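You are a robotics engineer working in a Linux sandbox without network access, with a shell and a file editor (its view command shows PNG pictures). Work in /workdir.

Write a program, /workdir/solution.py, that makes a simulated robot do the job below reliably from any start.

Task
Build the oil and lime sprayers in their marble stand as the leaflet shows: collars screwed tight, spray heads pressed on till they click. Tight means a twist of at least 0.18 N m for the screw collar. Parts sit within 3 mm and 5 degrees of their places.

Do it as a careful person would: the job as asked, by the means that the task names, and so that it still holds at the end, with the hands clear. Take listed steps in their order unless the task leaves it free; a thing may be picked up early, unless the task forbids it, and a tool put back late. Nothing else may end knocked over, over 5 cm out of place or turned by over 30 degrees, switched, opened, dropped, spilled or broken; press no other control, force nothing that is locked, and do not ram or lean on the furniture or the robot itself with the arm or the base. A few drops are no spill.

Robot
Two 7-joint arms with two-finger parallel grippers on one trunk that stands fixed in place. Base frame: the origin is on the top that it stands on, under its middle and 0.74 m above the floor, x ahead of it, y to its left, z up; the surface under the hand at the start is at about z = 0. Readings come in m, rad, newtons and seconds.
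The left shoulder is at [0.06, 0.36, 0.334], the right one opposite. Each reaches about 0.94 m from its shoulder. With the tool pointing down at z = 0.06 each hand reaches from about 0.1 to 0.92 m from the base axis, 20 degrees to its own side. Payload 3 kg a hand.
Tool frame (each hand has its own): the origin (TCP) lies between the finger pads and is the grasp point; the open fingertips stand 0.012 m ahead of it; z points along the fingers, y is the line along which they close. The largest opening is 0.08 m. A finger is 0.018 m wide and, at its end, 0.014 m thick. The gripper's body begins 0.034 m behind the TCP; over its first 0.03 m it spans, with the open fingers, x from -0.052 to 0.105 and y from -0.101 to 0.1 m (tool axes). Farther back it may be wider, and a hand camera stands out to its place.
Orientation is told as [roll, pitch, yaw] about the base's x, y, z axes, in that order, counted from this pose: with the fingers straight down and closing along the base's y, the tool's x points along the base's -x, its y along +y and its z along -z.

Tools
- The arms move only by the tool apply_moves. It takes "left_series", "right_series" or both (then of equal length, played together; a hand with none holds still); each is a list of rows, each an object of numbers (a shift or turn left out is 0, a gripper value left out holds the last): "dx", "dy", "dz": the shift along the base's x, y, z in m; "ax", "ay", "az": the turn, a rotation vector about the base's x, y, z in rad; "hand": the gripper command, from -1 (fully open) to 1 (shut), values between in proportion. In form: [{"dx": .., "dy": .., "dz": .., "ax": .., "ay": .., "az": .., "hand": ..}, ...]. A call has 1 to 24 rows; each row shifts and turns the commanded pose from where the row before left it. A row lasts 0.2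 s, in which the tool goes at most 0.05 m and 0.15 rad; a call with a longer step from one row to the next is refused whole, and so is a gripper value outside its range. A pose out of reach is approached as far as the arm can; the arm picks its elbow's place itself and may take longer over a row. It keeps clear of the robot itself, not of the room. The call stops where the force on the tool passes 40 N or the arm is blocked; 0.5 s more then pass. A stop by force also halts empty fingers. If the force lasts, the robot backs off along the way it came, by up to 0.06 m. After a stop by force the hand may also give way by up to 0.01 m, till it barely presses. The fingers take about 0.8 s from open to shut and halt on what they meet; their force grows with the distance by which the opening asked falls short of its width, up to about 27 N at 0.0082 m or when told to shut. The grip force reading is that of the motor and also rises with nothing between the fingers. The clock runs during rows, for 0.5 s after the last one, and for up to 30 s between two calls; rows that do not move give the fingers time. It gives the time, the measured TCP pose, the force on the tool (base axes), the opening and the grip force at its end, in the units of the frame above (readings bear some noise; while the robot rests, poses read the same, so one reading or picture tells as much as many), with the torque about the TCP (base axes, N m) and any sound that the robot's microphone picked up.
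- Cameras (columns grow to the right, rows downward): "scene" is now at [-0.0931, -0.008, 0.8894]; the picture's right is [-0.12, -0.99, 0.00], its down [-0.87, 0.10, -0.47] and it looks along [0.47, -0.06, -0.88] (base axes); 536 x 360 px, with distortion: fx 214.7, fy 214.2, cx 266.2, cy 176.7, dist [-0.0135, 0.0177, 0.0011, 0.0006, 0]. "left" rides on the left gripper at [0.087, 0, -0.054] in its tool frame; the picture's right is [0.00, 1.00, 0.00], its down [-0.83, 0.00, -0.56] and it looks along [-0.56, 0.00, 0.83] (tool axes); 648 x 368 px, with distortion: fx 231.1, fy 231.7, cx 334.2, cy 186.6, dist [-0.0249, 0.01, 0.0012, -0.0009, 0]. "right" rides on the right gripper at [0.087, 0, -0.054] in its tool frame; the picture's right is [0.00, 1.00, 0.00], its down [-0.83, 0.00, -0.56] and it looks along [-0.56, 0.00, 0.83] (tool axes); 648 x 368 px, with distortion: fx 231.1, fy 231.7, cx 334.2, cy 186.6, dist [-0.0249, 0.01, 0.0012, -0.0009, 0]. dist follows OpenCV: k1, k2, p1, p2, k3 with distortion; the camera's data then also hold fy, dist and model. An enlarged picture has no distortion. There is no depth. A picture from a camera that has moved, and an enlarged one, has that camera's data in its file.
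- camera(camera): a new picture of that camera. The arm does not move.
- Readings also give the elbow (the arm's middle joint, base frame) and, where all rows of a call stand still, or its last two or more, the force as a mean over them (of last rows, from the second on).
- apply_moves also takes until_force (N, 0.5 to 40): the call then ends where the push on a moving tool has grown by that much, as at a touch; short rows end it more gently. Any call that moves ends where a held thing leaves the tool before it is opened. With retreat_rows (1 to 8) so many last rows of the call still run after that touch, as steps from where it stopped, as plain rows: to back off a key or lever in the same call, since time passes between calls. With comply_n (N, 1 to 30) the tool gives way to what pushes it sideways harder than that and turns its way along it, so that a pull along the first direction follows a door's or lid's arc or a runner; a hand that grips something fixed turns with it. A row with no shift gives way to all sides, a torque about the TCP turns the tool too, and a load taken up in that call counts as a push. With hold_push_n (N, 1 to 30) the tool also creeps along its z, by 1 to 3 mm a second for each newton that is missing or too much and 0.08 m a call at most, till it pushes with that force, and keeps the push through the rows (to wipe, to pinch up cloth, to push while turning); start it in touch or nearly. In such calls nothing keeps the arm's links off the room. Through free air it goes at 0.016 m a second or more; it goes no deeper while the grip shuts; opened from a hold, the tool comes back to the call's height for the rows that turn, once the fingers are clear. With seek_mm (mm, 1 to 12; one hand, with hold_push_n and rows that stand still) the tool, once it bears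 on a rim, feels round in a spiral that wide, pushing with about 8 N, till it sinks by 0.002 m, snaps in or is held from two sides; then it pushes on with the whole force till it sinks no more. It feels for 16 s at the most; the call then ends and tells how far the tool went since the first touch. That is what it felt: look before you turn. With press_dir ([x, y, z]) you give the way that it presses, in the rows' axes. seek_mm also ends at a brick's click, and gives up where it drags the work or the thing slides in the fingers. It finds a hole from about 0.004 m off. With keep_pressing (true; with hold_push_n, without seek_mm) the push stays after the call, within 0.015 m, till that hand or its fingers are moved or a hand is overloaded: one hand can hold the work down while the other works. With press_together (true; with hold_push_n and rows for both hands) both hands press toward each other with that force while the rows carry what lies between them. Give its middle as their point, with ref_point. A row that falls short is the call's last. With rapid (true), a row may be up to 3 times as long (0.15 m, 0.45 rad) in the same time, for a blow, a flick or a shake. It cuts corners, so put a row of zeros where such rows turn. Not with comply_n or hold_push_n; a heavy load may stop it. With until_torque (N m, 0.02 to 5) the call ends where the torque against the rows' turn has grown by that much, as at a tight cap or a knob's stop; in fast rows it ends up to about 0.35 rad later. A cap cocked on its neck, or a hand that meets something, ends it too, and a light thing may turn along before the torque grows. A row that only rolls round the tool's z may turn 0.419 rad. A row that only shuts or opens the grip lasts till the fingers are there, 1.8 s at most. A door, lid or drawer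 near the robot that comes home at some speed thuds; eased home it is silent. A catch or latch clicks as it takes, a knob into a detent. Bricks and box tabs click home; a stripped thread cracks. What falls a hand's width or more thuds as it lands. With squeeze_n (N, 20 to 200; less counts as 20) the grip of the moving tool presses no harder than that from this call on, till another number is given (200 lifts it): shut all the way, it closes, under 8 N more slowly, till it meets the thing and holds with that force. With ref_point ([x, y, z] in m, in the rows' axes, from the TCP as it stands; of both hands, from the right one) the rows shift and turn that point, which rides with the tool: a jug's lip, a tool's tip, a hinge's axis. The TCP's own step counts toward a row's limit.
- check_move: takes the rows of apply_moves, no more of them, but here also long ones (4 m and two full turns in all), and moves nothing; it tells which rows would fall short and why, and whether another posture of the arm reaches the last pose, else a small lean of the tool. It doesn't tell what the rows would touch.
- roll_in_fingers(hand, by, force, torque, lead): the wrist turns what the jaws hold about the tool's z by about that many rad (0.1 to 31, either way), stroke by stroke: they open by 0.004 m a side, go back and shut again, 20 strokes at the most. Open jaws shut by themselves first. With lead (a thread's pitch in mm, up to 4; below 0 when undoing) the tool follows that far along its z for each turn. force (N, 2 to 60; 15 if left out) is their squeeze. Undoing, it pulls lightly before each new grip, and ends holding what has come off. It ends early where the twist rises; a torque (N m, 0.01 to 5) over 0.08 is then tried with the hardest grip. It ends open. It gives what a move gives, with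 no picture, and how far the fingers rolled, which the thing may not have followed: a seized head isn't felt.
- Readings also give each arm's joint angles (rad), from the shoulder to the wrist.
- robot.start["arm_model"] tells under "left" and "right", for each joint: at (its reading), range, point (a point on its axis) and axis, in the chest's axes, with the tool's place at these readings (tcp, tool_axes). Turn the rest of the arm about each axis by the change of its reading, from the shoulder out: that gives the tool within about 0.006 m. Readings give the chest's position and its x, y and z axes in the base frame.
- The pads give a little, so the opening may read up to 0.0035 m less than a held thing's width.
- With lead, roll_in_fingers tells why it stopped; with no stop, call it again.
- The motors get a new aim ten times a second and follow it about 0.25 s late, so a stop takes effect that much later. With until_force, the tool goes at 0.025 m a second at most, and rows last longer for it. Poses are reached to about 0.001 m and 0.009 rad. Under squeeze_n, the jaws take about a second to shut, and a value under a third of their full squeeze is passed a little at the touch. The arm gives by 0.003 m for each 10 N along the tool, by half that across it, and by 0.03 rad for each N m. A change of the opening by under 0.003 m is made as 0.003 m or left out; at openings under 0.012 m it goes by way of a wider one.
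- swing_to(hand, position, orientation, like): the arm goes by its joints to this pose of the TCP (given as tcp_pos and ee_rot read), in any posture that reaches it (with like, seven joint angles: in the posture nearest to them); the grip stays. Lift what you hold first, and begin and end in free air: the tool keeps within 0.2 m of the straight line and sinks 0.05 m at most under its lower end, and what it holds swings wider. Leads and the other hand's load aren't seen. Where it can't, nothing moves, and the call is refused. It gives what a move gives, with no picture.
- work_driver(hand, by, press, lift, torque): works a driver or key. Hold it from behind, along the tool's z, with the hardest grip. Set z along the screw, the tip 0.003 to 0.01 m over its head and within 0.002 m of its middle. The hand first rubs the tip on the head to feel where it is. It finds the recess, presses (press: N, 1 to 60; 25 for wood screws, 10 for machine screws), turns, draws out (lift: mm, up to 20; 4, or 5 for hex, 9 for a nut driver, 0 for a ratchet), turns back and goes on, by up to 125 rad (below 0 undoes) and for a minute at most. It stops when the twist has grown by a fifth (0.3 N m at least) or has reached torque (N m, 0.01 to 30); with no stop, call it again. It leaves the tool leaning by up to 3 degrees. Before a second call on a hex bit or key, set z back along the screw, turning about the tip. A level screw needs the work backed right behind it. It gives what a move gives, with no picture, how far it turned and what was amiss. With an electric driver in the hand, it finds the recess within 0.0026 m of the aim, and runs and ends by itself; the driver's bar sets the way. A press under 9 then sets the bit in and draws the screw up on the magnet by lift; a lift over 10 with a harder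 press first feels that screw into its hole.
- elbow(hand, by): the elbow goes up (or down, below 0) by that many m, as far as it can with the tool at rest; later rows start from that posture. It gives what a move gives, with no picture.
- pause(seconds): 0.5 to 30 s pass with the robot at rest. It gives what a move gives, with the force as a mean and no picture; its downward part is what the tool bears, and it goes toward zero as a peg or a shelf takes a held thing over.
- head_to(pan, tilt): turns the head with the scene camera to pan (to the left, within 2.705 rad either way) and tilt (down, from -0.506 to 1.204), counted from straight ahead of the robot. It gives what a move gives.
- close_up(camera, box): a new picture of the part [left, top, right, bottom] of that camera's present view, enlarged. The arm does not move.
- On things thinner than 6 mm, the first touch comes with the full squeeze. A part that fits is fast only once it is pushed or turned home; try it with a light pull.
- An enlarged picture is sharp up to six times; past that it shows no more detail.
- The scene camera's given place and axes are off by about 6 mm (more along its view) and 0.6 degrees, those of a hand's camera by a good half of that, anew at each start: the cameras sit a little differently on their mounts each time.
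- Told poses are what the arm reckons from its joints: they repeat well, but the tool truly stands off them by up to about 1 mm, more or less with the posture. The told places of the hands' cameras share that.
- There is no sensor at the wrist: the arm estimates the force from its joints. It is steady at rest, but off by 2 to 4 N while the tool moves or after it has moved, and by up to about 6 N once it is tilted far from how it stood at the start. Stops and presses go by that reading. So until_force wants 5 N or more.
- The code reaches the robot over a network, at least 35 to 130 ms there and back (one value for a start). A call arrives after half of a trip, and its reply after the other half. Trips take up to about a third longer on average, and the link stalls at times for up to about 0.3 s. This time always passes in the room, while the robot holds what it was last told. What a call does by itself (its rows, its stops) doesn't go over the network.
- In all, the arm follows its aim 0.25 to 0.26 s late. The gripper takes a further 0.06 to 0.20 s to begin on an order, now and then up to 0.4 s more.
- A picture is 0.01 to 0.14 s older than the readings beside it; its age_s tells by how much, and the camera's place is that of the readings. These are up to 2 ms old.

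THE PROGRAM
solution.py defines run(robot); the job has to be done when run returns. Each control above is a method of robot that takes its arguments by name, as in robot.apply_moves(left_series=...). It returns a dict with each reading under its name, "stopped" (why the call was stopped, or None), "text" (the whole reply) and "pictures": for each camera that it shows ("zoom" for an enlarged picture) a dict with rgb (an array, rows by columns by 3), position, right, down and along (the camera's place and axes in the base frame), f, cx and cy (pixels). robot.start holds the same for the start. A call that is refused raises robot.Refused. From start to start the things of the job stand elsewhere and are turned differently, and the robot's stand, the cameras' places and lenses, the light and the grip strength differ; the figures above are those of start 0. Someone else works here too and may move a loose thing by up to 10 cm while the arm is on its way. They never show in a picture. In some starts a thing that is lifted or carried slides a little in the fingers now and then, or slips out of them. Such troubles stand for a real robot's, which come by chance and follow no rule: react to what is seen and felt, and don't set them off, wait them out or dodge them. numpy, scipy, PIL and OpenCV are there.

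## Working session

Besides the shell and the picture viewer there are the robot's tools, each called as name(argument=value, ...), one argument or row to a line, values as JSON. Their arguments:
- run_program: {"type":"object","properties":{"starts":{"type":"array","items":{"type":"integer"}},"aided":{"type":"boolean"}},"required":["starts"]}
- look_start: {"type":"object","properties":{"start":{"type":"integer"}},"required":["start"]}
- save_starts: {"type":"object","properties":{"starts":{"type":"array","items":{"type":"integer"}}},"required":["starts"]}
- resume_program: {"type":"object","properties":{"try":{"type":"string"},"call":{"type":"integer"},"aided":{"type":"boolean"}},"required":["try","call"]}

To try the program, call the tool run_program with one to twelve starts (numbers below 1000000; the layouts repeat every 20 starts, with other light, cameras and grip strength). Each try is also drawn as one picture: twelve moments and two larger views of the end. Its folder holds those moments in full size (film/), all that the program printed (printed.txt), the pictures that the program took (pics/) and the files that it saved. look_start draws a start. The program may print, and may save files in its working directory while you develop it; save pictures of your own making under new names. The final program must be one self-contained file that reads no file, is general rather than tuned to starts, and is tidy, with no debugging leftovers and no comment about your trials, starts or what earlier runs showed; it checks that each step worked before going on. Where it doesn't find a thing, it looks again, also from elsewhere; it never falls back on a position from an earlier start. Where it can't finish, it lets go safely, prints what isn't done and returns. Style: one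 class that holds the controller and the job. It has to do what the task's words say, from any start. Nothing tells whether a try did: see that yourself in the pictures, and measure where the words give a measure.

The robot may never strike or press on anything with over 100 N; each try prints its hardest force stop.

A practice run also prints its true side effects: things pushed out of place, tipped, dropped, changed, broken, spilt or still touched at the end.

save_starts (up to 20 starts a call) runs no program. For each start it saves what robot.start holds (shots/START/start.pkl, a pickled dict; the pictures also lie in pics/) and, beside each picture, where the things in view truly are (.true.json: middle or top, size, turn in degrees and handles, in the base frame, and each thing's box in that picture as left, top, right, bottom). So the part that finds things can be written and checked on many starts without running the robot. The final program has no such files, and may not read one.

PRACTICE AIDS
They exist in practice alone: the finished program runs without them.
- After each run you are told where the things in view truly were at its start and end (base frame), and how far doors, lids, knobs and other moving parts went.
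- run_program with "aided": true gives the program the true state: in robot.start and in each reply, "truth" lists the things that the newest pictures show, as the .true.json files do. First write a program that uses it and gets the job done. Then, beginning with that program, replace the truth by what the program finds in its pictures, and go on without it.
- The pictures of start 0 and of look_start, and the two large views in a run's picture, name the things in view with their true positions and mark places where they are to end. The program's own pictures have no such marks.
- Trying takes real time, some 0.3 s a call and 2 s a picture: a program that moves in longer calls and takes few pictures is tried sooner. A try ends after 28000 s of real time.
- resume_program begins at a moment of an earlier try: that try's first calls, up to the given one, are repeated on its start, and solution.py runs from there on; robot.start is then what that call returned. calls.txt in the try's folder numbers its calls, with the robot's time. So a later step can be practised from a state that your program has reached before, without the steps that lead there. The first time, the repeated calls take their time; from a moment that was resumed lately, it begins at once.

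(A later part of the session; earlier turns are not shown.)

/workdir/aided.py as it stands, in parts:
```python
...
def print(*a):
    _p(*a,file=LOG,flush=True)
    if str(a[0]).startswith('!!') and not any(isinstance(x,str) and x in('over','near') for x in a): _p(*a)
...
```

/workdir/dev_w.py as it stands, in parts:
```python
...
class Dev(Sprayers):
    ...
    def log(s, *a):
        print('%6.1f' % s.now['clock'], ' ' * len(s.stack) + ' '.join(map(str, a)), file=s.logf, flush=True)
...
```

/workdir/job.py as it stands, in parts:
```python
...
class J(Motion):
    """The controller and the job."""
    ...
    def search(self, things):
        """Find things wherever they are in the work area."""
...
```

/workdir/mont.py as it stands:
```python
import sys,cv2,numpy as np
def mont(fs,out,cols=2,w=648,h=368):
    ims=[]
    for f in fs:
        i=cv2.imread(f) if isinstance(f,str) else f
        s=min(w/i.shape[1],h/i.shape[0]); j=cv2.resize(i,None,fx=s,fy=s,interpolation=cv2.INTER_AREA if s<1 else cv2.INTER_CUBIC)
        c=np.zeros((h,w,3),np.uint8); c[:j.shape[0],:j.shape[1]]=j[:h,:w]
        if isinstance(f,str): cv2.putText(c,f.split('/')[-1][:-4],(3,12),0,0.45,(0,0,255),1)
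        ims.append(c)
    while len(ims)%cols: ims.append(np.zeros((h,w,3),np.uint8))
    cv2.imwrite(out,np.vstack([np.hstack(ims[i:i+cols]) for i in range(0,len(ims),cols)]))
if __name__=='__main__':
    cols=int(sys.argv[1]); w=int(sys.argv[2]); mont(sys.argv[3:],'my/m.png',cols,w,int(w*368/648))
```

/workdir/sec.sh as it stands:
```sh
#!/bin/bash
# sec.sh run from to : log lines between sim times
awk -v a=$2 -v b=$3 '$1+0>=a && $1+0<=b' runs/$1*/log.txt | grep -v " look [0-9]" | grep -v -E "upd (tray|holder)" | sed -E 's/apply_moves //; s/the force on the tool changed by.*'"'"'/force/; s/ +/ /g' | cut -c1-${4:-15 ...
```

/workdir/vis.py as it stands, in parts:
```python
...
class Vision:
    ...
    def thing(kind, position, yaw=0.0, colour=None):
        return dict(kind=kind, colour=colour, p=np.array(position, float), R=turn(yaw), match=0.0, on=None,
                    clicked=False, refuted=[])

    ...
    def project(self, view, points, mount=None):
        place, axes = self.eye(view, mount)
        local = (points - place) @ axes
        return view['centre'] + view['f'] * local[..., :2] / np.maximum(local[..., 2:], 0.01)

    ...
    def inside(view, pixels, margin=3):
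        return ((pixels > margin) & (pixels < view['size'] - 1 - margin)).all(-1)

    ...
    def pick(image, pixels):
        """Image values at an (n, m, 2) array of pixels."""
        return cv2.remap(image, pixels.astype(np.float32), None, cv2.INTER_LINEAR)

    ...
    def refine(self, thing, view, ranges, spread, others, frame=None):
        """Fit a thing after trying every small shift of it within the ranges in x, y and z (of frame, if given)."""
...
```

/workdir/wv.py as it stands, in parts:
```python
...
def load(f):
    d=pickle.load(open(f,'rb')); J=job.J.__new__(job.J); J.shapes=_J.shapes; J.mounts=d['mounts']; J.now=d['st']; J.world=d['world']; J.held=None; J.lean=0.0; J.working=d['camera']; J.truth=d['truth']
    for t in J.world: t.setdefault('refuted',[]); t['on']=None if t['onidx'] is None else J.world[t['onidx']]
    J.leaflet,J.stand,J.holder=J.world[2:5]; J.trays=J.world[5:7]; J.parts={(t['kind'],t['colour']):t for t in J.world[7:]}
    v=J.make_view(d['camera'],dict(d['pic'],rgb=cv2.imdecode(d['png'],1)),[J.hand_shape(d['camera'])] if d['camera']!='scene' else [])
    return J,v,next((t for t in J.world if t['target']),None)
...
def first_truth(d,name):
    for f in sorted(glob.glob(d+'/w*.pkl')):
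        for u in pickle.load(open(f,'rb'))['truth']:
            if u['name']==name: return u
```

```bash
cd /workdir && for f in $(grep -l "left the tool" runs/*/log.txt); do echo "== $f"; grep -B3 -A4 "left the tool" $f | grep -v " look [0-9]" | sed -E 's/ +/ /g' | cut -c1-170; done; ls runs/038_start1000 | head -60; grep -n "" runs/038_start1000/calls.txt | sed -n '70,84p' | cut -c1-220
```

```text
== runs/022_start21/log.txt
 70.3 upd bottle/y at [365.2 269.3 4. ] 0deg m0.82 ERR [ 0.2 -0.7 0. ] 0.0
 78.9 grasp ('right', np.float64(2.7755575615628914e-17)) held [ 0.1 0.5 -76.2] w 43.8
 80.5 msg apply_moves ['stopped in row 5 (right hand): the held thing left the tool; the commanded pose is now the measured one'] F [-0.2 -0.4 0. ]
 80.5 SHORT right [365.5 268.9 246. ] [364.8 268.8 146.8] () -0.00
 80.5 !! check_grip False bottle/y at [364.8 269.3 70.6] 0deg m0.82 ERR [-0.2 -0.7 66.6] 0.0 held [ 0.1 0.5 -76.2] w 0.0
 80.5 !! carry False 
 82.6 !! check_grip False bottle/y at [364.8 269.2 170.2] 0deg m0.82 ERR [ -0.2 -0.8 166.2] 0.0 held [ 0.1 0.5 -76.2] w 0.0
== runs/027_start50/log.txt
 77.5 upd bottle/y at [364.1 261. 4. ] -4deg m0.78 ERR [0.1 0. 0. ] 0.9
 86.1 grasp held [ -0.6 -0.4 -75.5] w 43.7
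 87.7 msg apply_moves ['stopped in row 6 (right hand): the held thing left the tool; the commanded '] F [ 0.6 -0.9 -0.1]
 87.7 SHORT right [363.7 261.1 246. ] [363.9 261.2 156.2] () 1.50
 87.7 !! check_grip False bottle/y at [364.4 260.6 80.7] -4deg m0.78 ERR [ 0.4 -0.4 76.7] 1.0 held [ -0.6 -0.4 -75.5] w 0.0
 87.7 !! carry False 
 87.7 plan right 1.50 0.00
== runs/029_start58/log.txt
 81.2 upd bottle/y at [314.9 303.6 4. ] -0deg m0.84 ERR [ 0.9 -0.4 0. ] -0.1
 88.0 grasp held [ 0.1 0.1 -75.2] w 43.8
 89.8 msg apply_moves ['stopped in row 6 (right hand): the held thing left the tool; the commanded '] F [-0.6 -0.1 -0.3]
 89.8 SHORT right [315.2 303.5 246. ] [315.5 303.2 169.3] () 0.00
 89.8 !! check_grip False bottle/y at [315.4 303.7 94.1] -0deg m0.84 ERR [ 1.4 -0.3 90.1] -0.0 held [ 0.1 0.1 -75.2] w 0.0
 89.8 !! carry False 
 89.8 plan right -0.00 lean 0.00 h 0.0760
== runs/030_start60/log.txt
 74.1 upd bottle/y at [363.6 169.5 4. ] 0deg m0.81 ERR [-1.4 -0.5 0. ] 0.0
 81.2 grasp held [ -0.3 -0.3 -76.3] w 43.8
 82.6 msg apply_moves ['stopped in row 5 (left hand): the held thing left the tool; the commanded p'] F [ 0.6 0.5 -1.1]
 82.6 SHORT left [364.2 169.4 246. ] [363. 169.5 147.4] () -1.57
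 82.6 !! check_grip False bottle/y at [362. 169.7 71.1] -0deg m0.81 ERR [-3. -0.3 67.1] -0.1 held [ -0.3 -0.3 -76.3] w 5.5
 82.6 !! carry False 
 82.6 plan left -1.57 lean 0.00 h 0.0760
== runs/031_start68/log.txt
 73.2 upd bottle/y at [365.3 270.6 4. ] 0deg m0.78 ERR [0.3 0.6 0. ] 0.0
 82.2 grasp held [-14.6 0.2 -76.3] w 43.9
 83.7 msg apply_moves ['stopped in row 5 (right hand): the held thing left the tool; the commanded '] F [ 2.8 -1.1 -1.1]
 83.7 SHORT right [364.7 270.4 248. ] [365.6 270.1 148.5] () -0.00
 83.7 !! check_grip False bottle/y at [366.7 270.5 70.8] -0deg m0.78 ERR [ 1.7 0.5 66.8] -0.3 held [-14.6 0.2 -76.3] w 0.0
 83.7 !! carry False 
 83.7 plan right -0.00 lean -0.20 h 0.0780
== runs/038_start1000/log.txt
 118.3 check_grip True bottle/g at [ 320.8 -118.8 163.8] 38deg m0.62 ERR [ 0.8 -0.8 -0.2] -0.7 held [ -0.6 -0.6 -81.5] w 43.7
 118.3 carry True 
 120.7 msg apply_moves ['stopped in row 9 (left hand): the held thing left the tool; the commanded p'] F [-0.1 -0.6 0.8]
 120.7 SHORT left [ 321.4 -117.4 116.5] [ 322.1 -118. 122.9] (np.float64(0.6958714897449676),) 0.69
 120.7 !! insert False foot [ 321.9 -118.5 41.4]
 120.7 plan left 0.68 lean 0.00 h 0.0760
calls.txt
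film
film.png
log.txt
pics
printed.txt
solution.py
w001_survey_scene.pkl
w002_search_scene.pkl
w003_calibrate_left.pkl
w004_calibrate_left.pkl
w005_calibrate_left.pkl
w006_calibrate_left.pkl
w007_calibrate_left.pkl
w008_calibrate_right.pkl
w009_calibrate_right.pkl
w010_calibrate_right.pkl
w011_calibrate_right.pkl
w012_calibrate_right.pkl
w013_look_round_bottle.pkl
w014_graspC_bottle.pkl
w015_check_gripC_bottle.pkl
w016_carry_bottle.pkl
w017_check_gripC_bottle.pkl
w018_inspect_bottle.pkl
w019_inspectC_bottle.pkl
w020_look_round_bottle.pkl
w021_graspC_bottle.pkl
w022_check_gripC_bottle.pkl
w023_carry_bottle.pkl
w024_check_gripC_bottle.pkl
w025_look_round_bottle.pkl
w026_search_bottle.pkl
w027_search_bottle.pkl
w028_search_bottle.pkl
w029_search_bottle.pkl
w030_search_bottle.pkl
w031_look_round_bottle.pkl
w032_search_bottle.pkl
w033_search_bottle.pkl
w034_search_bottle.pkl
w035_search_bottle.pkl
w036_search_bottle.pkl
w037_search_bottle.pkl
w038_search_bottle.pkl
w039_search_bottle.pkl
w040_search_bottle.pkl
w041_search_bottle.pkl
w042_search_bottle.pkl
w043_search_bottle.pkl
w044_search_bottle.pkl
w045_search_bottle.pkl
70:70 105.4 s apply_moves
71:71 105.4 s close_up
72:72 106.5 s apply_moves
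73:73 110.8 s apply_moves
74:74 112.6 s apply_moves
75:75 115.6 s apply_moves
76:76 115.6 s close_up
77:77 115.8 s check_move
78:78 118.3 s apply_moves
79:79 118.4 s close_up
80:80 118.5 s close_up
81:81 120.7 s apply_moves
82:82 120.8 s check_move
83:83 120.8 s check_move
84:84 122.6 s apply_moves
```

```bash
cd /workdir && cat > sl.py <<'EOF'
import re,glob,sys
for f in sorted(glob.glob('runs/0[2-9]*/log.txt')):
    out=[];cur=None;kind=None
    for l in open(f):
        m=re.match(r'\s*([\d.]+)\s+==== (\w+) (\w)',l)
        if m: kind=m[2][0]+m[3]
        m=re.search(r'^\s*([\d.]+)\s+(grasp|check_grip True).*held \[\s*([-\d.]+)\s+([-\d.]+)\s+([-\d.]+)\s*\]',l)
        if m:
            v=[float(m[i]) for i in (3,4,5)]
            if m[2]=='grasp': cur=v; t0=float(m[1])
            elif cur:
                if abs(v[2]-cur[2])>2.5 or abs(v[0]-cur[0])>2.5: out.append('%s@%.0f+%.0f(%.0f,%.0f)'%(kind,t0,float(m[1])-t0,v[0]-cur[0],v[2]-cur[2]))
                cur=v
        if 'left the tool' in l: out.append('%s OUT@%s'%(kind,l.split()[0]))
    if out: print(f[5:-8],' '.join(out))
EOF
python3 sl.py; ls -d runs/0[2-9]*/log.txt | wc -l
```

```text
022_start21 by OUT@80.5
023_start42 bg@111+3(1,-3) cg@340+8(-0,-3)
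023_start43 bg@111+3(2,-4) bg@111+6(-2,4)
027_start50 by OUT@87.7 bg@129+6(0,-6)
027_start56 by@84+8(7,-7) by@84+36(-2,-3) by@84+62(0,3)
029_start44 bg@126+5(6,-8)
029_start55 by@88+6(3,-5) pg@191+3(-2,3)
029_start58 by OUT@89.8
030_start60 by OUT@82.6
030_start64 by@130+7(6,-8) by@130+62(-3,-2)
030_start66 bg@145+32(-1,-4)
031_start60 by@78+3(1,-8)
031_start62 by@78+6(-1,-5)
031_start66 by@73+6(-1,-7)
031_start68 by OUT@83.7
032_start62 by@84+3(-1,-3)
033_start66 by@74+3(-1,-5)
036_start74 bg@134+6(-1,-5)
037_start84 pg@283+8(-3,2)
037_start87 by@88+6(-1,-4)
038_start1000 bg@113+3(0,-6) bg OUT@120.7
038_start1019 bg@152+6(-0,-4) bg@152+14(-0,-6)
038_start92 by@81+3(0,-6)
038_start93 by@89+3(1,-5) cy@264+8(-1,-3)
038_start99 cg@432+3(0,-3)
87
```

```bash
cd /workdir && cat wm.py | head -30; PLAIN=1 python3 wm.py 3 430 038_start1000:15,22,24,25,29,31
```

```text
"""python3 wm.py cols width run:n run:n ... (PLAIN=1 no overlay)"""
from wv import *
cols=int(sys.argv[1]); w=int(sys.argv[2])
fs=[]
for a in sys.argv[3:]:
    r,ns=a.split(':'); d=sorted(glob.glob('runs/*'+r))[-1]
    fs+=[glob.glob(f'{d}/w{int(n):03d}_*')[0] for n in ns.split(',')]
mont([show(f,w/648,os.environ.get('PLAIN')) for f in fs],'my/m.png',cols,w,int(w*372/648))
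```

View /workdir/my/m.png

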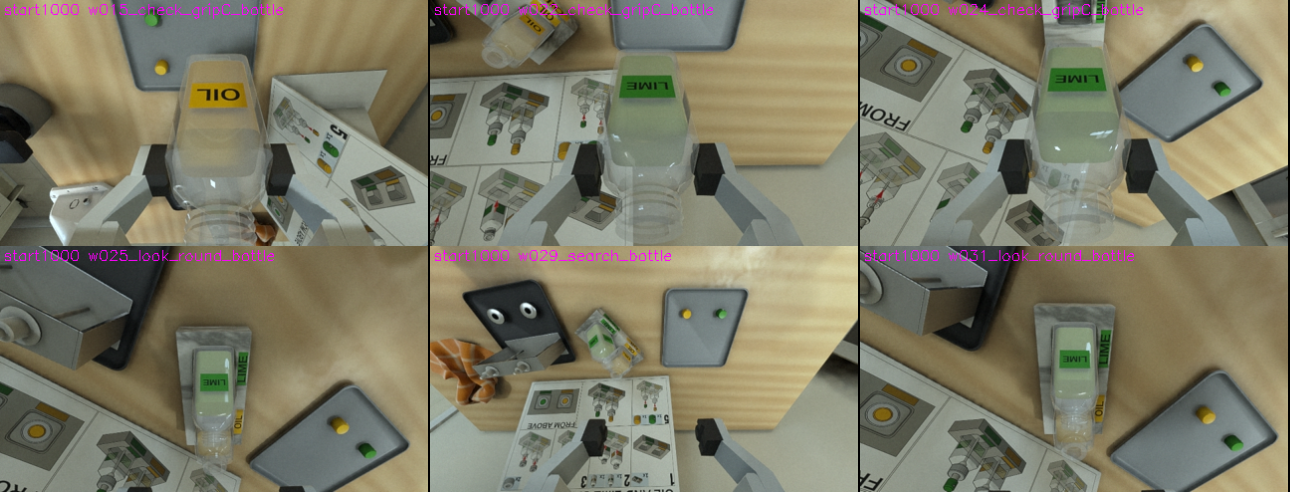

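```bash
cd /workdir && grep -E "upd (tray|holder)|plan|SHORT" runs/038_start1017/log.txt | sed -E 's/ +/ /g' | cut -c1-150; echo; bash sec.sh 038_start93 520 810 150 | grep -v -E "upd (bottle|collar|pump|stand)|look_round True|plan " | head -90
```

```text
 8.0 upd holder/- at [ 319.3 -248.6 4. ] -90deg m0.62
 8.0 upd holder/- at [ 319.3 -248.6 4. ] -90deg m0.62
 8.0 upd tray/- at [ 278.2 -246.5 0. ] 89deg m0.57
 8.0 upd tray/- at [ 278.1 -246. 0. ] 90deg m0.58
 8.0 upd tray/- at [261.7 172.2 -0. ] 89deg m0.56
 8.0 upd tray/- at [261.6 172.1 -0. ] 89deg m0.56
 73.0 plan left -0.52 lean 0.00 h 0.0145
 83.0 upd tray/- at [ 277.3 -254.9 -0. ] 90deg m0.74 ERR [ 2.3 0.1 -0. ] -0.1
 96.2 upd tray/- at [ 317.1 -240.9 0. ] 89deg m0.78 ERR [2.1 0.1 0. ] -0.0
 96.2 upd holder/- at [ 362.1 -240.9 4. ] -91deg m0.61 ERR [2.1 1.1 0. ] -0.3

 524.6 grasp held [ -0.1 -0.3 -14.4] w 17.9
 527.6 check_grip True head/y at [227. 235.7 171.9] -91deg m0.92 ERR [ 0. -0.3 0.9] -0.5 TILT 1 held [ -0.3 0.2 -14. ] w 17.9
 536.5 check_grip True head/y at [307.1 62.2 172.3] 167deg m0.87 ERR [ 0.1 -0.8 0.3] -0.3 held [ -0.6 0.9 -13.7] w 17.9
 536.5 carry True 
 544.0 msg ['stopped in row 8 (right hand): force] F [-1.1 -2. 2.7]
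 544.0 insert True foot [306.1 60.6 131.8]
 548.0 msg ['heard: snap'] F [-2.8 -5.7 24.9]
 548.0 press True foot [306.6 62. 129.6]
 548.0 make_fast True 
 551.6 SHORT right [305.4 61.7 188. ] [305.8 60.2 179.8] () 4.33
 553.1 upd head/y at [305.9 60.3 130.1] 168deg m0.91 ERR [-0.1 -0.7 0.1] -2.4
 554.4 upd head/y at [305.8 60.3 130. ] 168deg m0.91 ERR [-0.2 -0.7 0. ] -2.4
 554.4 read_nozzle True head/y at [305.8 60.3 130. ] 170deg m0.91 ERR [-0.2 -0.7 0. ] 0.1
 554.4 !! inspect False head/y at [305.8 60.3 130. ] 170deg m0.91 ERR [-0.2 -0.7 0. ] 0.1
 569.0 park right 1.49 0.00
 578.7 upd head/y at [305.8 60.3 130. ] 170deg m0.85 ERR [-0.2 -0.7 0. ] 0.2
 578.7 read_nozzle True head/y at [305.8 60.3 130. ] 171deg m0.85 ERR [-0.2 -0.7 0. ] 0.7
 582.2 upd head/y at [305.6 60.2 130. ] 171deg m0.83 ERR [-0.4 -0.8 0. ] 0.7
 587.8 grasp held [ 1. -0.2 -16.4] w 17.9
 591.8 press True foot [305.9 61.4 129.6]
 591.8 make_fast True 
 595.4 SHORT right [306.2 61.7 188. ] [306.7 60.8 179.5] () 4.23
 596.9 upd head/y at [305.8 61.2 130.7] 167deg m0.84 ERR [-0.2 -0.8 0.7] 0.4
 598.2 upd head/y at [306. 60.5 130. ] 167deg m0.86 ERR [-0. -1.5 0. ] 0.4
 598.2 read_nozzle True head/y at [306. 60.5 130. ] 167deg m0.86 ERR [-0. -1.5 0. ] 0.4
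 598.2 inspect True head/y at [306. 60.5 130. ] 167deg m0.86 ERR [-0. -1.5 0. ] 0.4
 598.2 ==== head green
 607.7 upd head/g at [226.3 314.7 4. ] 0deg m0.71 ERR [-0.7 -0.3 0. ] 90.0
 609.5 upd head/g at [226. 314.2 4. ] 0deg m0.93 ERR [-1. -0.8 0. ] 90.0
 617.4 SHORT right [226. 314.2 160. ] [226.8 315. 161. ] (np.float64(-0.34499999999999975),) -0.25
 617.4 upd head/g at [226.4 315. 4. ] 0deg m0.89 ERR [-0.6 -0. 0. ] 90.0
 617.4 read_nozzle True head/g at [226.4 315. 4. ] -90deg m0.89 ERR [-0.6 -0. 0. ] 0.0
 619.0 SHORT right [226.8 315. 250. ] [226.4 314.9 227.1] () -0.25
 629.8 park right 1.13 0.00
 641.4 upd head/g at [225.5 315.3 4. ] -90deg m0.87 ERR [-1.5 0.3 0. ] 0.0
 648.8 grasp held [ -3.6 -0.3 -16.1] w 17.9
 651.8 check_grip True head/g at [224.5 314.7 171.2] -90deg m0.98 ERR [-1.5 -0.3 0.2] 0.0 held [ -3.6 0.4 -15.5] w 17.9
 656.0 check_grip True head/g at [234. 77.5 171. ] 168deg m0.93 ERR [0. 0.5 0. ] -2.4 held [ -3.3 0.2 -15.9] w 17.9
 656.0 carry True 
 663.5 msg ['stopped in row 8 (right hand): force] F [ 0.5 -1.2 4.9]
 663.5 insert True foot [235.6 79.1 131.8]
 663.5 !! make_fast False 
 667.4 upd head/g at [234.2 78.8 131.4] 167deg m0.88 ERR [ 0.2 -0.2 0.4] 3.2
 667.4 !! inspect False head/g at [234.2 78.8 131.3] 167deg m0.88 ERR [ 0.2 -0.2 0.3] 3.2
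 678.3 upd head/g at [233.9 77.5 131.3] 167deg m0.86 ERR [-0.1 -1.5 0.3] 3.3
 678.3 read_nozzle True head/g at [233.9 77.5 131.3] 164deg m0.86 ERR [-0.1 -1.5 0.3] 0.3
 681.8 upd head/g at [234. 77.5 131.3] 164deg m0.84 ERR [ 0. -1.5 0.3] 0.3
 687.2 grasp held [ 0.5 0.1 -15.5] w 17.9
 691.1 msg ['heard: snap'] F [-1.5 -4.5 24.1]
 691.1 press True foot [233.8 79. 128.2]
 691.1 make_fast True 
 694.7 SHORT right [233.8 79.2 188. ] [234.4 77.8 178.4] () 4.40
 696.2 upd head/g at [233.8 77.4 129.9] 167deg m0.84 ERR [-0.2 -1.6 -0.1] -3.8
 697.5 upd head/g at [233.9 77.6 130. ] 167deg m0.87 ERR [-0.1 -1.4 0. ] -3.8
 697.5 read_nozzle True head/g at [233.9 77.6 130. ] 172deg m0.87 ERR [-0.1 -1.4 0. ] 0.7
 697.5 !! inspect False head/g at [233.9 77.6 130. ] 172deg m0.87 ERR [-0.1 -1.4 0. ] 0.7
 701.8 upd head/g at [233.9 77.2 130. ] 172deg m0.86 ERR [-0.1 -1.8 -0. ] 0.7
 701.8 read_nozzle True head/g at [233.9 77.2 130. ] 171deg m0.86 ERR [-0.1 -1.8 -0. ] 0.2
 705.3 upd head/g at [234. 77.4 130. ] 171deg m0.84 ERR [ 0. -1.6 -0. ] 0.2
 711.6 grasp held [ 0.3 0.1 -15.1] w 17.9
 715.6 press True foot [234.6 79.8 128.4]
 715.6 make_fast True 
 719.2 SHORT right [234.5 80.1 188. ] [234. 77.6 178.7] () 4.40
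 720.7 upd head/g at [234.8 78.1 130.2] 167deg m0.84 ERR [-0.2 -0.9 0.2] -2.8
 722.0 upd head/g at [234.6 78. 130. ] 167deg m0.82 ERR [-0.4 -1. 0. ] -2.8
 722.0 read_nozzle True head/g at [234.6 78. 130. ] 171deg m0.82 ERR [-0.4 -1. 0. ] 0.7
 722.0 !! inspect False head/g at [234.6 78. 130. ] 171deg m0.82 ERR [-0.4 -1. 0. ] 0.7
 726.2 upd head/g at [234.7 77.4 130. ] 171deg m0.83 ERR [-0.3 -1.6 0. ] 0.6
 726.2 read_nozzle True head/g at [234.7 77.4 130. ] 170deg m0.83 ERR [-0.3 -1.6 0. ] 0.1
 729.8 upd head/g at [234.7 77.7 130. ] 170deg m0.83 ERR [-0.3 -1.3 0. ] 0.1
 736.5 grasp held [ 0.1 0.1 -15.1] w 17.9
 740.5 press True foot [235. 80. 128.9]
 740.5 make_fast True 
 744.3 SHORT right [234.9 80.1 188. ] [234.8 77.8 179. ] () 4.40
 745.8 upd head/g at [235. 77.9 130. ] 167deg m0.82 ERR [-0. -1.1 0. ] -1.6
 747.1 upd head/g at [235.1 77.7 130. ] 167deg m0.84 ERR [ 0.1 -1.3 0. ] -1.6
 747.1 read_nozzle True head/g at [235.1 77.7 130. ] 170deg m0.84 ERR [ 0.1 -1.3 0. ] 0.9
 747.1 !! inspect False head/g at [235.1 77.7 130. ] 170deg m0.84 ERR [ 0.1 -1.3 0. ] 0.9
 751.4 upd head/g at [235.2 77.7 130. ] 170deg m0.84 ERR [ 0.2 -1.3 0. ] 1.0
 751.4 read_nozzle True head/g at [235.2 77.7 130. ] 170deg m0.84 ERR [ 0.2 -1.3 0. ] 0.5
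 754.9 upd head/g at [235.1 77.6 130. ] 170deg m0.82 ERR [ 0.1 -1.4 0. ] 0.5
 761.5 grasp held [ -0.1 -0.5 -15.2] w 18.3
 765.4 press True foot [234.7 80.2 128.2]
 765.4 make_fast True 
 769.0 SHORT right [235. 79.8 188. ] [235.3 77. 179.2] () 4.40
 770.5 upd head/g at [235.2 78.2 130.4] 167deg m0.85 ERR [ 0.2 -0.8 0.4] -2.6
 771.8 upd head/g at [235. 77.9 130. ] 167deg m0.85 ERR [ 0. -1.1 0. ] -2.6
 771.8 read_nozzle True head/g at [235. 77.9 130. ] 170deg m0.85 ERR [ 0. -1.1 0. ] 0.4
 771.8 !! inspect False head/g at [235. 77.9 130. ] 170deg m0.85 ERR [ 0. -1.1 0. ] 0.4
 776.0 upd head/g at [235.1 77.6 130. ] 170deg m0.83 ERR [ 0.1 -1.4 0. ] 0.5
```

```bash
cd /workdir && ls runs/038_start95 | tr '\n' ' '; cat wv.py; PLAIN=1 python3 wm.py 3 430 038_start95:11,12,13,14,15,8
```

```text
calls.txt film film.png log.txt pics printed.txt solution.py w001_survey_scene.pkl w002_search_scene.pkl w003_search_scene.pkl w004_search_scene.pkl w005_search_left.pkl w006_calibrate_left.pkl w007_calibrate_left.pkl w008_calibrate_left.pkl w009_calibrate_left.pkl w010_calibrate_left.pkl w011_calibrate_right.pkl w012_calibrate_right.pkl w013_calibrate_right.pkl w014_calibrate_right.pkl w015_calibrate_right.pkl w016_search_scene.pkl w017_calibrate_right.pkl w018_calibrate_right.pkl w019_calibrate_right.pkl w020_calibrate_right.pkl w021_calibrate_right.pkl w022_search_scene.pkl w023_calibrate_right.pkl w024_calibrate_right.pkl w025_calibrate_right.pkl w026_calibrate_right.pkl w027_calibrate_right.pkl w028_search_scene.pkl """offline: load w*.pkl -> (controller with world, view, target); CLI: montage with overlays"""
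import glob,sys,pickle,importlib,types,os,time
import numpy as np,cv2
from mont import mont
from tv import draw
import job
from job import *
np.set_printoptions(precision=1,suppress=True,linewidth=200)
_J=job.J(types.SimpleNamespace(start={}))
def load(f):
    d=pickle.load(open(f,'rb')); J=job.J.__new__(job.J); J.shapes=_J.shapes; J.mounts=d['mounts']; J.now=d['st']; J.world=d['world']; J.held=None; J.lean=0.0; J.working=d['camera']; J.truth=d['truth']
    for t in J.world: t.setdefault('refuted',[]); t['on']=None if t['onidx'] is None else J.world[t['onidx']]
    J.leaflet,J.stand,J.holder=J.world[2:5]; J.trays=J.world[5:7]; J.parts={(t['kind'],t['colour']):t for t in J.world[7:]}
    v=J.make_view(d['camera'],dict(d['pic'],rgb=cv2.imdecode(d['png'],1)),[J.hand_shape(d['camera'])] if d['camera']!='scene' else [])
    return J,v,next((t for t in J.world if t['target']),None)
def true(J,t):
    nm={'bottle':{'yellow':'oil','green':'lime'}.get(t['colour']),'head':t['colour']}.get(t['kind'],'')
    c=[u for u in J.truth if u['name'].endswith(t['kind']) and nm in u['name']]
    if not c: return None
    u=min(c,key=lambda u:np.linalg.norm(np.subtract(u['centre'][:2],t['p'][:2])))
    return dict(t,p=np.array([*u['centre'][:2],u['foot_top_z'][0]]),R=turn(np.radians(u['yaw'])),tilt=u['tilt'])
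def show(f,z=1,plain=False):
    J,v,t=load(f); im=draw(J,v,[],z=z)
    if not plain:
        for u in J.world:
            if u['match'] and u['kind']!='arm base': draw(J,v,[u],[o for o in J.world if o['match'] and o is not u],z=z,img=im,col=(255,0,0) if u is t else (0,0,255))
    cv2.putText(im,f.split('/')[-2][4:]+' '+f.split('/')[-1][:-4],(3,14),0,0.5,(255,0,255),1); return im
if __name__=='__main__':
    cols=int(sys.argv[1]); w=int(sys.argv[2]); d=glob.glob('runs/'+sys.argv[3]+'*')[0]
    fs=[glob.glob(f'{d}/w{int(n):03d}_*')[0] for n in sys.argv[4:]]
    mont([show(f,w/648,os.environ.get('PLAIN')) for f in fs],'my/m.png',cols,w,int(w*372/648))
def first_truth(d,name):
    for f in sorted(glob.glob(d+'/w*.pkl')):
        for u in pickle.load(open(f,'rb'))['truth']:
            if u['name']==name: return u
```

View /workdir/my/m.png

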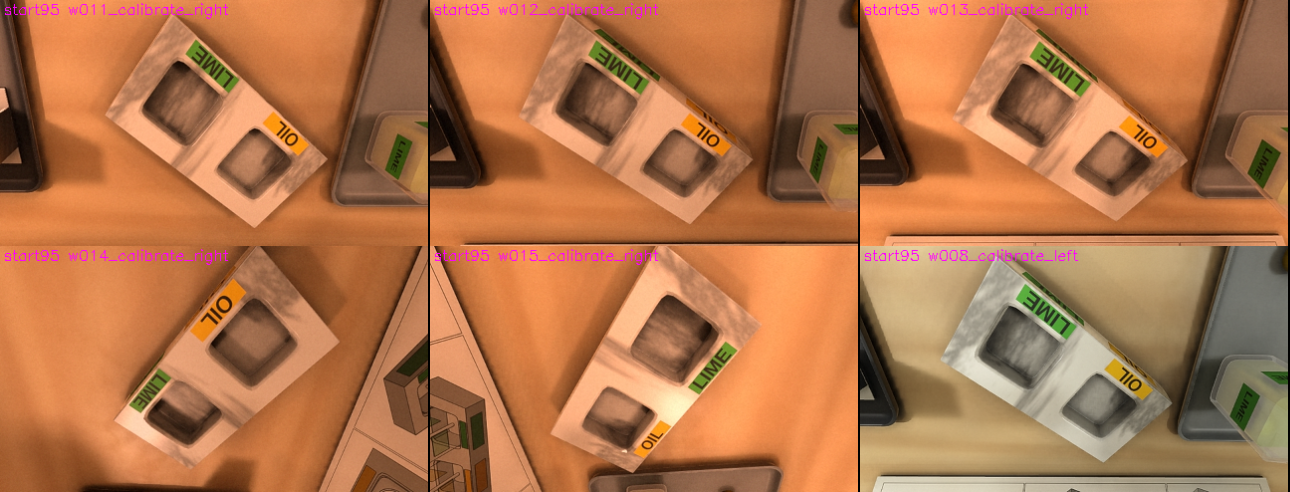

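```bash
cd /workdir && ls runs/038_start95/pics | head -12; ls shots | tr '\n' ' '; ls shots/3 shots/3/pics; cat mont.py; cat t24.py; cat t26.py
```

```text
000_left.json
000_left.png
000_right.json
000_right.png
000_scene.json
000_scene.png
005_zoom.json
005_zoom.png
006_zoom.json
006_zoom.png
007_zoom.json
007_zoom.png
0 1 10 11 12 13 14 15 16 17 18 19 2 3 4 5 6 7 8 9 shots/3:
pics
start.pkl

shots/3/pics:
000_left.json
000_left.png
000_left.true.json
000_right.json
000_right.png
000_right.true.json
000_scene.json
000_scene.png
000_scene.true.json
import sys,cv2,numpy as np
def mont(fs,out,cols=2,w=648,h=368):
    ims=[]
    for f in fs:
        i=cv2.imread(f) if isinstance(f,str) else f
        s=min(w/i.shape[1],h/i.shape[0]); j=cv2.resize(i,None,fx=s,fy=s,interpolation=cv2.INTER_AREA if s<1 else cv2.INTER_CUBIC)
        c=np.zeros((h,w,3),np.uint8); c[:j.shape[0],:j.shape[1]]=j[:h,:w]
        if isinstance(f,str): cv2.putText(c,f.split('/')[-1][:-4],(3,12),0,0.45,(0,0,255),1)
        ims.append(c)
    while len(ims)%cols: ims.append(np.zeros((h,w,3),np.uint8))
    cv2.imwrite(out,np.vstack([np.hstack(ims[i:i+cols]) for i in range(0,len(ims),cols)]))
if __name__=='__main__':
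    cols=int(sys.argv[1]); w=int(sys.argv[2]); mont(sys.argv[3:],'my/m.png',cols,w,int(w*368/648))
"""offline survey on first search view"""
from wv import *
for f in sorted(glob.glob('runs/%s*/w002_search*'%sys.argv[1]))[int(sys.argv[2])::2]:
    J,v,t=load(f); out=f[9:16]; t0=time.time(); J.mounts['scene'][:]=0; d=os.path.dirname(f)
    parts=lambda kind:[J.parts[kind,c] for c in SPRAYERS]; off=None
    for t in [J.stand,J.holder,*J.trays,*parts('bottle'),*parts('collar'),*parts('head')]:
        ok=J.locate(t,v,(0.2,0.44),np.pi,[*WORK_AREA[:2],t['p'][2]])
        tr=true(J,t)
        if t['kind'] in('tray','holder'):
            c=[u for n in(('black tray','grey tray') if t['kind']=='tray' else('pump holder',)) if (u:=first_truth(d,n))]
            tr=min((dict(p=np.r_[u['centre'][:2],0]) for u in c),key=lambda u:np.linalg.norm(u['p']-t['p']),default=None)
        if tr is None: out+=' %s?'%t['kind'][:2]; continue
        e=(t['p']-tr['p'])[:2]*1e3; off=e if off is None else off
        out+=' %s%.0f/%.0f%s'%(t['kind'][:2],t['match']*100,np.linalg.norm(e-off),'' if ok else '!!')
    print(out,'%.0fs'%(time.time()-t0),flush=True)
"""offline: locate target part from its logged prior in look_round / close views. usage: kind runs"""
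from wv import *
from multiprocessing import Pool
kind=sys.argv[1]
def one(f):
    J,v,t=load(f); u=true(J,t)
    if u is None or u['p'][2]>0.02 or t['on']: return None
    if not J.inside(v,J.project(v,u['p'][None])).all(): return None
    pe=np.linalg.norm((t['p']-u['p'])[:2])
    if 'look_round' in f: ok=J.locate(t,v,0.015) or J.locate(t,v,0.11,np.pi); k='round'
    else: ok=J.locate(t,v,0.008 if 'nozzle' in f else 0.004); k='close'
    return k,f[5:34],ok,t['match'],np.linalg.norm((t['p']-u['p'])[:2])*1e3,pe*1e3
if __name__=='__main__':
    fs=[f for f in sorted(glob.glob('runs/%s_*/w*_%s.pkl'%(sys.argv[2],kind))) if any(k in f for k in ('look_round','read_nozzle','graspC'))]
    R=[r for r in Pool(os.cpu_count()).map(one,fs) if r]
    for k in ('round','close'):
        a=np.array([r[3:5] for r in R if r[0]==k and r[2]]); print(k,len(a),'match pct 0,5,50',np.percentile(a[:,0],[0,5,50]).round(2).tolist(),'err 50,95,100',np.percentile(a[:,1],[50,95,100]).round(1))
    for r in R:
        if not r[2] or r[4]>2: print(r[1],r[2],'m%.2f err %.1f prior %.1f'%r[3:])
```

```bash
cd /workdir && python3 - <<'EOF'
import glob,cv2,numpy as np
from mont import mont
fs=[]
for r in ['038_start95','038_start96','038_start97','037_start81']:
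    for c in ('scene','left','right'): fs.append(f'runs/{r}/pics/000_{c}.png')
mont(fs,'my/m.png',3,430,246)
EOF
```

```text
(no output)
```

View /workdir/my/m.png

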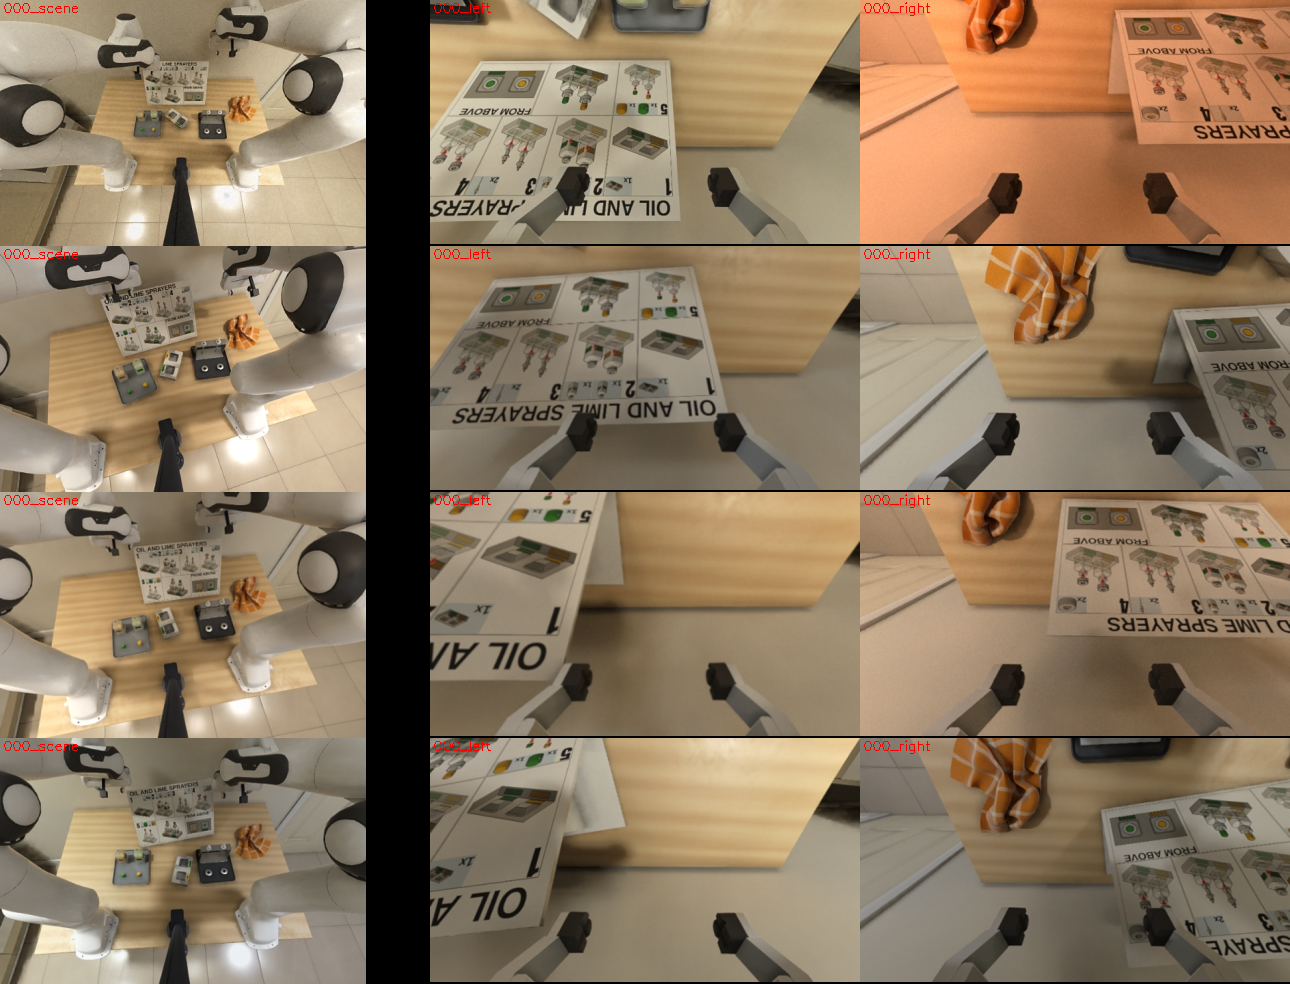

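```bash
cd /workdir && cat > t33.py <<'EOF'
"""collect true colours of marble / labels / wood per run+camera -> cast.pkl"""
from wv import *
from multiprocessing import Pool
def one(d):
    out=[]
    u=first_truth(d,'marble stand')
    for cam,pat in (('scene','w002_search_scene'),('left','w*_calibrate_left'),('right','w*_calibrate_right')):
        fs=sorted(glob.glob(f'{d}/{pat}.pkl'))[:5]
        if not fs or u is None: continue
        cols={k:[] for k in ('marble','yellow','green')}
        for f in fs:
            try: J,v,t=load(f)
            except Exception as e: continue
            st=J.thing('stand',[*u['centre'][:2],0],np.radians(u['yaw'])); J.mounts[cam]=np.zeros(6)
            st=J.refine(st,v,[(-0.012,0.012)]*2+[(0,0)],[0.004,0.004,0.002,0,0,0.02],[])
            if st['match']<0.45: continue
            P=dict(marble=[(x,y,30) for x in(-70,0,70) for y in(-20,0,20)],yellow=[(-37+k*16,-32.9,30) for k in(-1,1)],green=[(37+k*17.5,-32.9,30) for k in(-1,1)])
            for k,p in P.items():
                px=J.project(v,np.array(p)*1e-3@st['R'].T+st['p']); px=px[J.inside(v,px)]
                if len(px): cols[k]+=list(J.pick(v['rgb'],px[None])[0])
        if cols['marble']: out.append(dict(run=d,cam=cam,**{k:np.median(c,0) for k,c in cols.items()}))
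    return out
if __name__=='__main__':
    ds=sorted(glob.glob('runs/02[7-9]*')+glob.glob('runs/03[0678]*'))
    R=[r for o in Pool(os.cpu_count()).map(one,ds) for r in o]
    pickle.dump(R,open('cast.pkl','wb')); print(len(R))
EOF
time python3 t33.py
cat > t34.py <<'EOF'
import pickle,cv2,numpy as np
np.set_printoptions(precision=3,suppress=True)
R=pickle.load(open('cast.pkl','rb'))
ch=lambda c:np.log(c[...,[0,2]]/c[...,[1]])
def est(im,lo,hi,b):
    p=cv2.resize(im,None,fx=.25,fy=.25,interpolation=cv2.INTER_AREA).reshape(-1,3).astype(float)
    p=p[(p.min(1)>b)&(p.max(1)<245)]; w=np.log(p[:,0]/p[:,2]); a,c=np.percentile(w,[lo,hi]); return p[(w>=a)&(w<=c)].mean(0)
for cam in('scene','left','right'):
    Q=[r for r in R if r['cam']==cam]; ims=[cv2.imread(f"{r['run']}/pics/000_{cam}.png")[...,::-1] for r in Q]
    m=ch(np.array([r['marble'] for r in Q])); print(cam,len(Q),'marble raw mean',m.mean(0),'sd',m.std(0),'max',np.abs(m-m.mean(0)).max(0))
    for lo,hi,b in((0,100,20),(0,50,40),(10,40,40),(2,20,40),(0,10,40),(5,30,60)):
        e=m-ch(np.array([est(i,lo,hi,b) for i in ims])); print('  ',lo,hi,b,'mean',e.mean(0),'sd',e.std(0),'max',np.abs(e-e.mean(0)).max(0))
EOF
python3 t34.py
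```

```text
190
scene 63 marble raw mean [ 0.082 -0.135] sd [0.034 0.038] max [0.107 0.089]
   0 100 20 mean [-0.034  0.056] sd [0.013 0.022] max [0.067 0.099]
   0 50 40 mean [ 0.01  -0.014] sd [0.017 0.025] max [0.059 0.097]
   10 40 40 mean [ 0.007 -0.008] sd [0.018 0.026] max [0.056 0.096]
   2 20 40 mean [ 0.028 -0.047] sd [0.02  0.028] max [0.067 0.085]
   0 10 40 mean [ 0.043 -0.07 ] sd [0.02  0.027] max [0.065 0.092]
   5 30 60 mean [ 0.018 -0.028] sd [0.019 0.028] max [0.066 0.088]
left 64 marble raw mean [ 0.076 -0.124] sd [0.046 0.042] max [0.172 0.097]
   0 100 20 mean [-0.056  0.113] sd [0.015 0.026] max [0.046 0.07 ]
   0 50 40 mean [-0.012  0.041] sd [0.021 0.032] max [0.056 0.089]
   10 40 40 mean [-0.015  0.044] sd [0.022 0.034] max [0.058 0.092]
   2 20 40 mean [0.002 0.013] sd [0.022 0.034] max [0.066 0.096]
   0 10 40 mean [ 0.015 -0.006] sd [0.024 0.034] max [0.069 0.098]
   5 30 60 mean [-0.006  0.026] sd [0.022 0.035] max [0.066 0.093]
right 63 marble raw mean [ 0.085 -0.126] sd [0.05 0.04] max [0.308 0.215]
   0 100 20 mean [-0.05   0.091] sd [0.024 0.033] max [0.054 0.087]
   0 50 40 mean [0.004 0.015] sd [0.025 0.033] max [0.059 0.092]
   10 40 40 mean [0.002 0.018] sd [0.025 0.034] max [0.059 0.093]
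   2 20 40 mean [ 0.015 -0.002] sd [0.026 0.033] max [0.058 0.088]
   0 10 40 mean [ 0.027 -0.018] sd [0.026 0.034] max [0.057 0.088]
   5 30 60 mean [0.01  0.007] sd [0.026 0.033] max [0.058 0.089]
real	0m16.917s
user	0m29.350s
sys	0m1.069s
```

save_starts(
  starts=[2000,2001,2002,2003,2004,2005,2006,2007,2008,2009,2010,2011,2012,2013,2014,2015,2016,2017,2018,2019],
)

```text
shots/2000: start.pkl, pics/000_scene.true.json, pics/000_right.true.json, pics/000_left.true.json
shots/2001: start.pkl, pics/000_scene.true.json, pics/000_right.true.json, pics/000_left.true.json
shots/2002: start.pkl, pics/000_scene.true.json, pics/000_right.true.json, pics/000_left.true.json
shots/2003: start.pkl, pics/000_scene.true.json, pics/000_right.true.json, pics/000_left.true.json
shots/2004: start.pkl, pics/000_scene.true.json, pics/000_right.true.json, pics/000_left.true.json
shots/2005: start.pkl, pics/000_scene.true.json, pics/000_right.true.json, pics/000_left.true.json
shots/2006: start.pkl, pics/000_scene.true.json, pics/000_right.true.json, pics/000_left.true.json
shots/2007: start.pkl, pics/000_scene.true.json, pics/000_right.true.json, pics/000_left.true.json
shots/2008: start.pkl, pics/000_scene.true.json, pics/000_right.true.json, pics/000_left.true.json
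shots/2009: start.pkl, pics/000_scene.true.json, pics/000_right.true.json, pics/000_left.true.json
shots/2010: start.pkl, pics/000_scene.true.json, pics/000_right.true.json, pics/000_left.true.json
shots/2011: start.pkl, pics/000_scene.true.json, pics/000_right.true.json, pics/000_left.true.json
shots/2012: start.pkl, pics/000_scene.true.json, pics/000_right.true.json, pics/000_left.true.json
shots/2013: start.pkl, pics/000_scene.true.json, pics/000_right.true.json, pics/000_left.true.json
shots/2014: start.pkl, pics/000_scene.true.json, pics/000_right.true.json, pics/000_left.true.json
shots/2015: start.pkl, pics/000_scene.true.json, pics/000_right.true.json, pics/000_left.true.json
shots/2016: start.pkl, pics/000_scene.true.json, pics/000_right.true.json, pics/000_left.true.json
shots/2017: start.pkl, pics/000_scene.true.json, pics/000_right.true.json, pics/000_left.true.json
shots/2018: start.pkl, pics/000_scene.true.json, pics/000_right.true.json, pics/000_left.true.json
shots/2019: start.pkl, pics/000_scene.true.json, pics/000_right.true.json, pics/000_left.true.json
```

save_starts(
  starts=[2020,2021,2022,2023,2024,2025,2026,2027,2028,2029,2030,2031,2032,2033,2034,2035,2036,2037,2038,2039],
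)

```text
shots/2020: start.pkl, pics/000_scene.true.json, pics/000_right.true.json, pics/000_left.true.json
shots/2021: start.pkl, pics/000_scene.true.json, pics/000_right.true.json, pics/000_left.true.json
shots/2022: start.pkl, pics/000_scene.true.json, pics/000_right.true.json, pics/000_left.true.json
shots/2023: start.pkl, pics/000_scene.true.json, pics/000_right.true.json, pics/000_left.true.json
shots/2024: start.pkl, pics/000_scene.true.json, pics/000_right.true.json, pics/000_left.true.json
shots/2025: start.pkl, pics/000_scene.true.json, pics/000_right.true.json, pics/000_left.true.json
shots/2026: start.pkl, pics/000_scene.true.json, pics/000_right.true.json, pics/000_left.true.json
shots/2027: start.pkl, pics/000_scene.true.json, pics/000_right.true.json, pics/000_left.true.json
shots/2028: start.pkl, pics/000_scene.true.json, pics/000_right.true.json, pics/000_left.true.json
shots/2029: start.pkl, pics/000_scene.true.json, pics/000_right.true.json, pics/000_left.true.json
shots/2030: start.pkl, pics/000_scene.true.json, pics/000_right.true.json, pics/000_left.true.json
shots/2031: start.pkl, pics/000_scene.true.json, pics/000_right.true.json, pics/000_left.true.json
shots/2032: start.pkl, pics/000_scene.true.json, pics/000_right.true.json, pics/000_left.true.json
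shots/2033: start.pkl, pics/000_scene.true.json, pics/000_right.true.json, pics/000_left.true.json
shots/2034: start.pkl, pics/000_scene.true.json, pics/000_right.true.json, pics/000_left.true.json
shots/2035: start.pkl, pics/000_scene.true.json, pics/000_right.true.json, pics/000_left.true.json
shots/2036: start.pkl, pics/000_scene.true.json, pics/000_right.true.json, pics/000_left.true.json
shots/2037: start.pkl, pics/000_scene.true.json, pics/000_right.true.json, pics/000_left.true.json
shots/2038: start.pkl, pics/000_scene.true.json, pics/000_right.true.json, pics/000_left.true.json
shots/2039: start.pkl, pics/000_scene.true.json, pics/000_right.true.json, pics/000_left.true.json
```

save_starts(
  starts=[2040,2041,2042,2043,2044,2045,2046,2047,2048,2049,2050,2051,2052,2053,2054,2055,2056,2057,2058,2059],
)

```text
shots/2040: start.pkl, pics/000_scene.true.json, pics/000_right.true.json, pics/000_left.true.json
shots/2041: start.pkl, pics/000_scene.true.json, pics/000_right.true.json, pics/000_left.true.json
shots/2042: start.pkl, pics/000_scene.true.json, pics/000_right.true.json, pics/000_left.true.json
shots/2043: start.pkl, pics/000_scene.true.json, pics/000_right.true.json, pics/000_left.true.json
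shots/2044: start.pkl, pics/000_scene.true.json, pics/000_right.true.json, pics/000_left.true.json
shots/2045: start.pkl, pics/000_scene.true.json, pics/000_right.true.json, pics/000_left.true.json
shots/2046: start.pkl, pics/000_scene.true.json, pics/000_right.true.json, pics/000_left.true.json
shots/2047: start.pkl, pics/000_scene.true.json, pics/000_right.true.json, pics/000_left.true.json
shots/2048: start.pkl, pics/000_scene.true.json, pics/000_right.true.json, pics/000_left.true.json
shots/2049: start.pkl, pics/000_scene.true.json, pics/000_right.true.json, pics/000_left.true.json
shots/2050: start.pkl, pics/000_scene.true.json, pics/000_right.true.json, pics/000_left.true.json
shots/2051: start.pkl, pics/000_scene.true.json, pics/000_right.true.json, pics/000_left.true.json
shots/2052: start.pkl, pics/000_scene.true.json, pics/000_right.true.json, pics/000_left.true.json
shots/2053: start.pkl, pics/000_scene.true.json, pics/000_right.true.json, pics/000_left.true.json
shots/2054: start.pkl, pics/000_scene.true.json, pics/000_right.true.json, pics/000_left.true.json
shots/2055: start.pkl, pics/000_scene.true.json, pics/000_right.true.json, pics/000_left.true.json
shots/2056: start.pkl, pics/000_scene.true.json, pics/000_right.true.json, pics/000_left.true.json
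shots/2057: start.pkl, pics/000_scene.true.json, pics/000_right.true.json, pics/000_left.true.json
shots/2058: start.pkl, pics/000_scene.true.json, pics/000_right.true.json, pics/000_left.true.json
shots/2059: start.pkl, pics/000_scene.true.json, pics/000_right.true.json, pics/000_left.true.json
```

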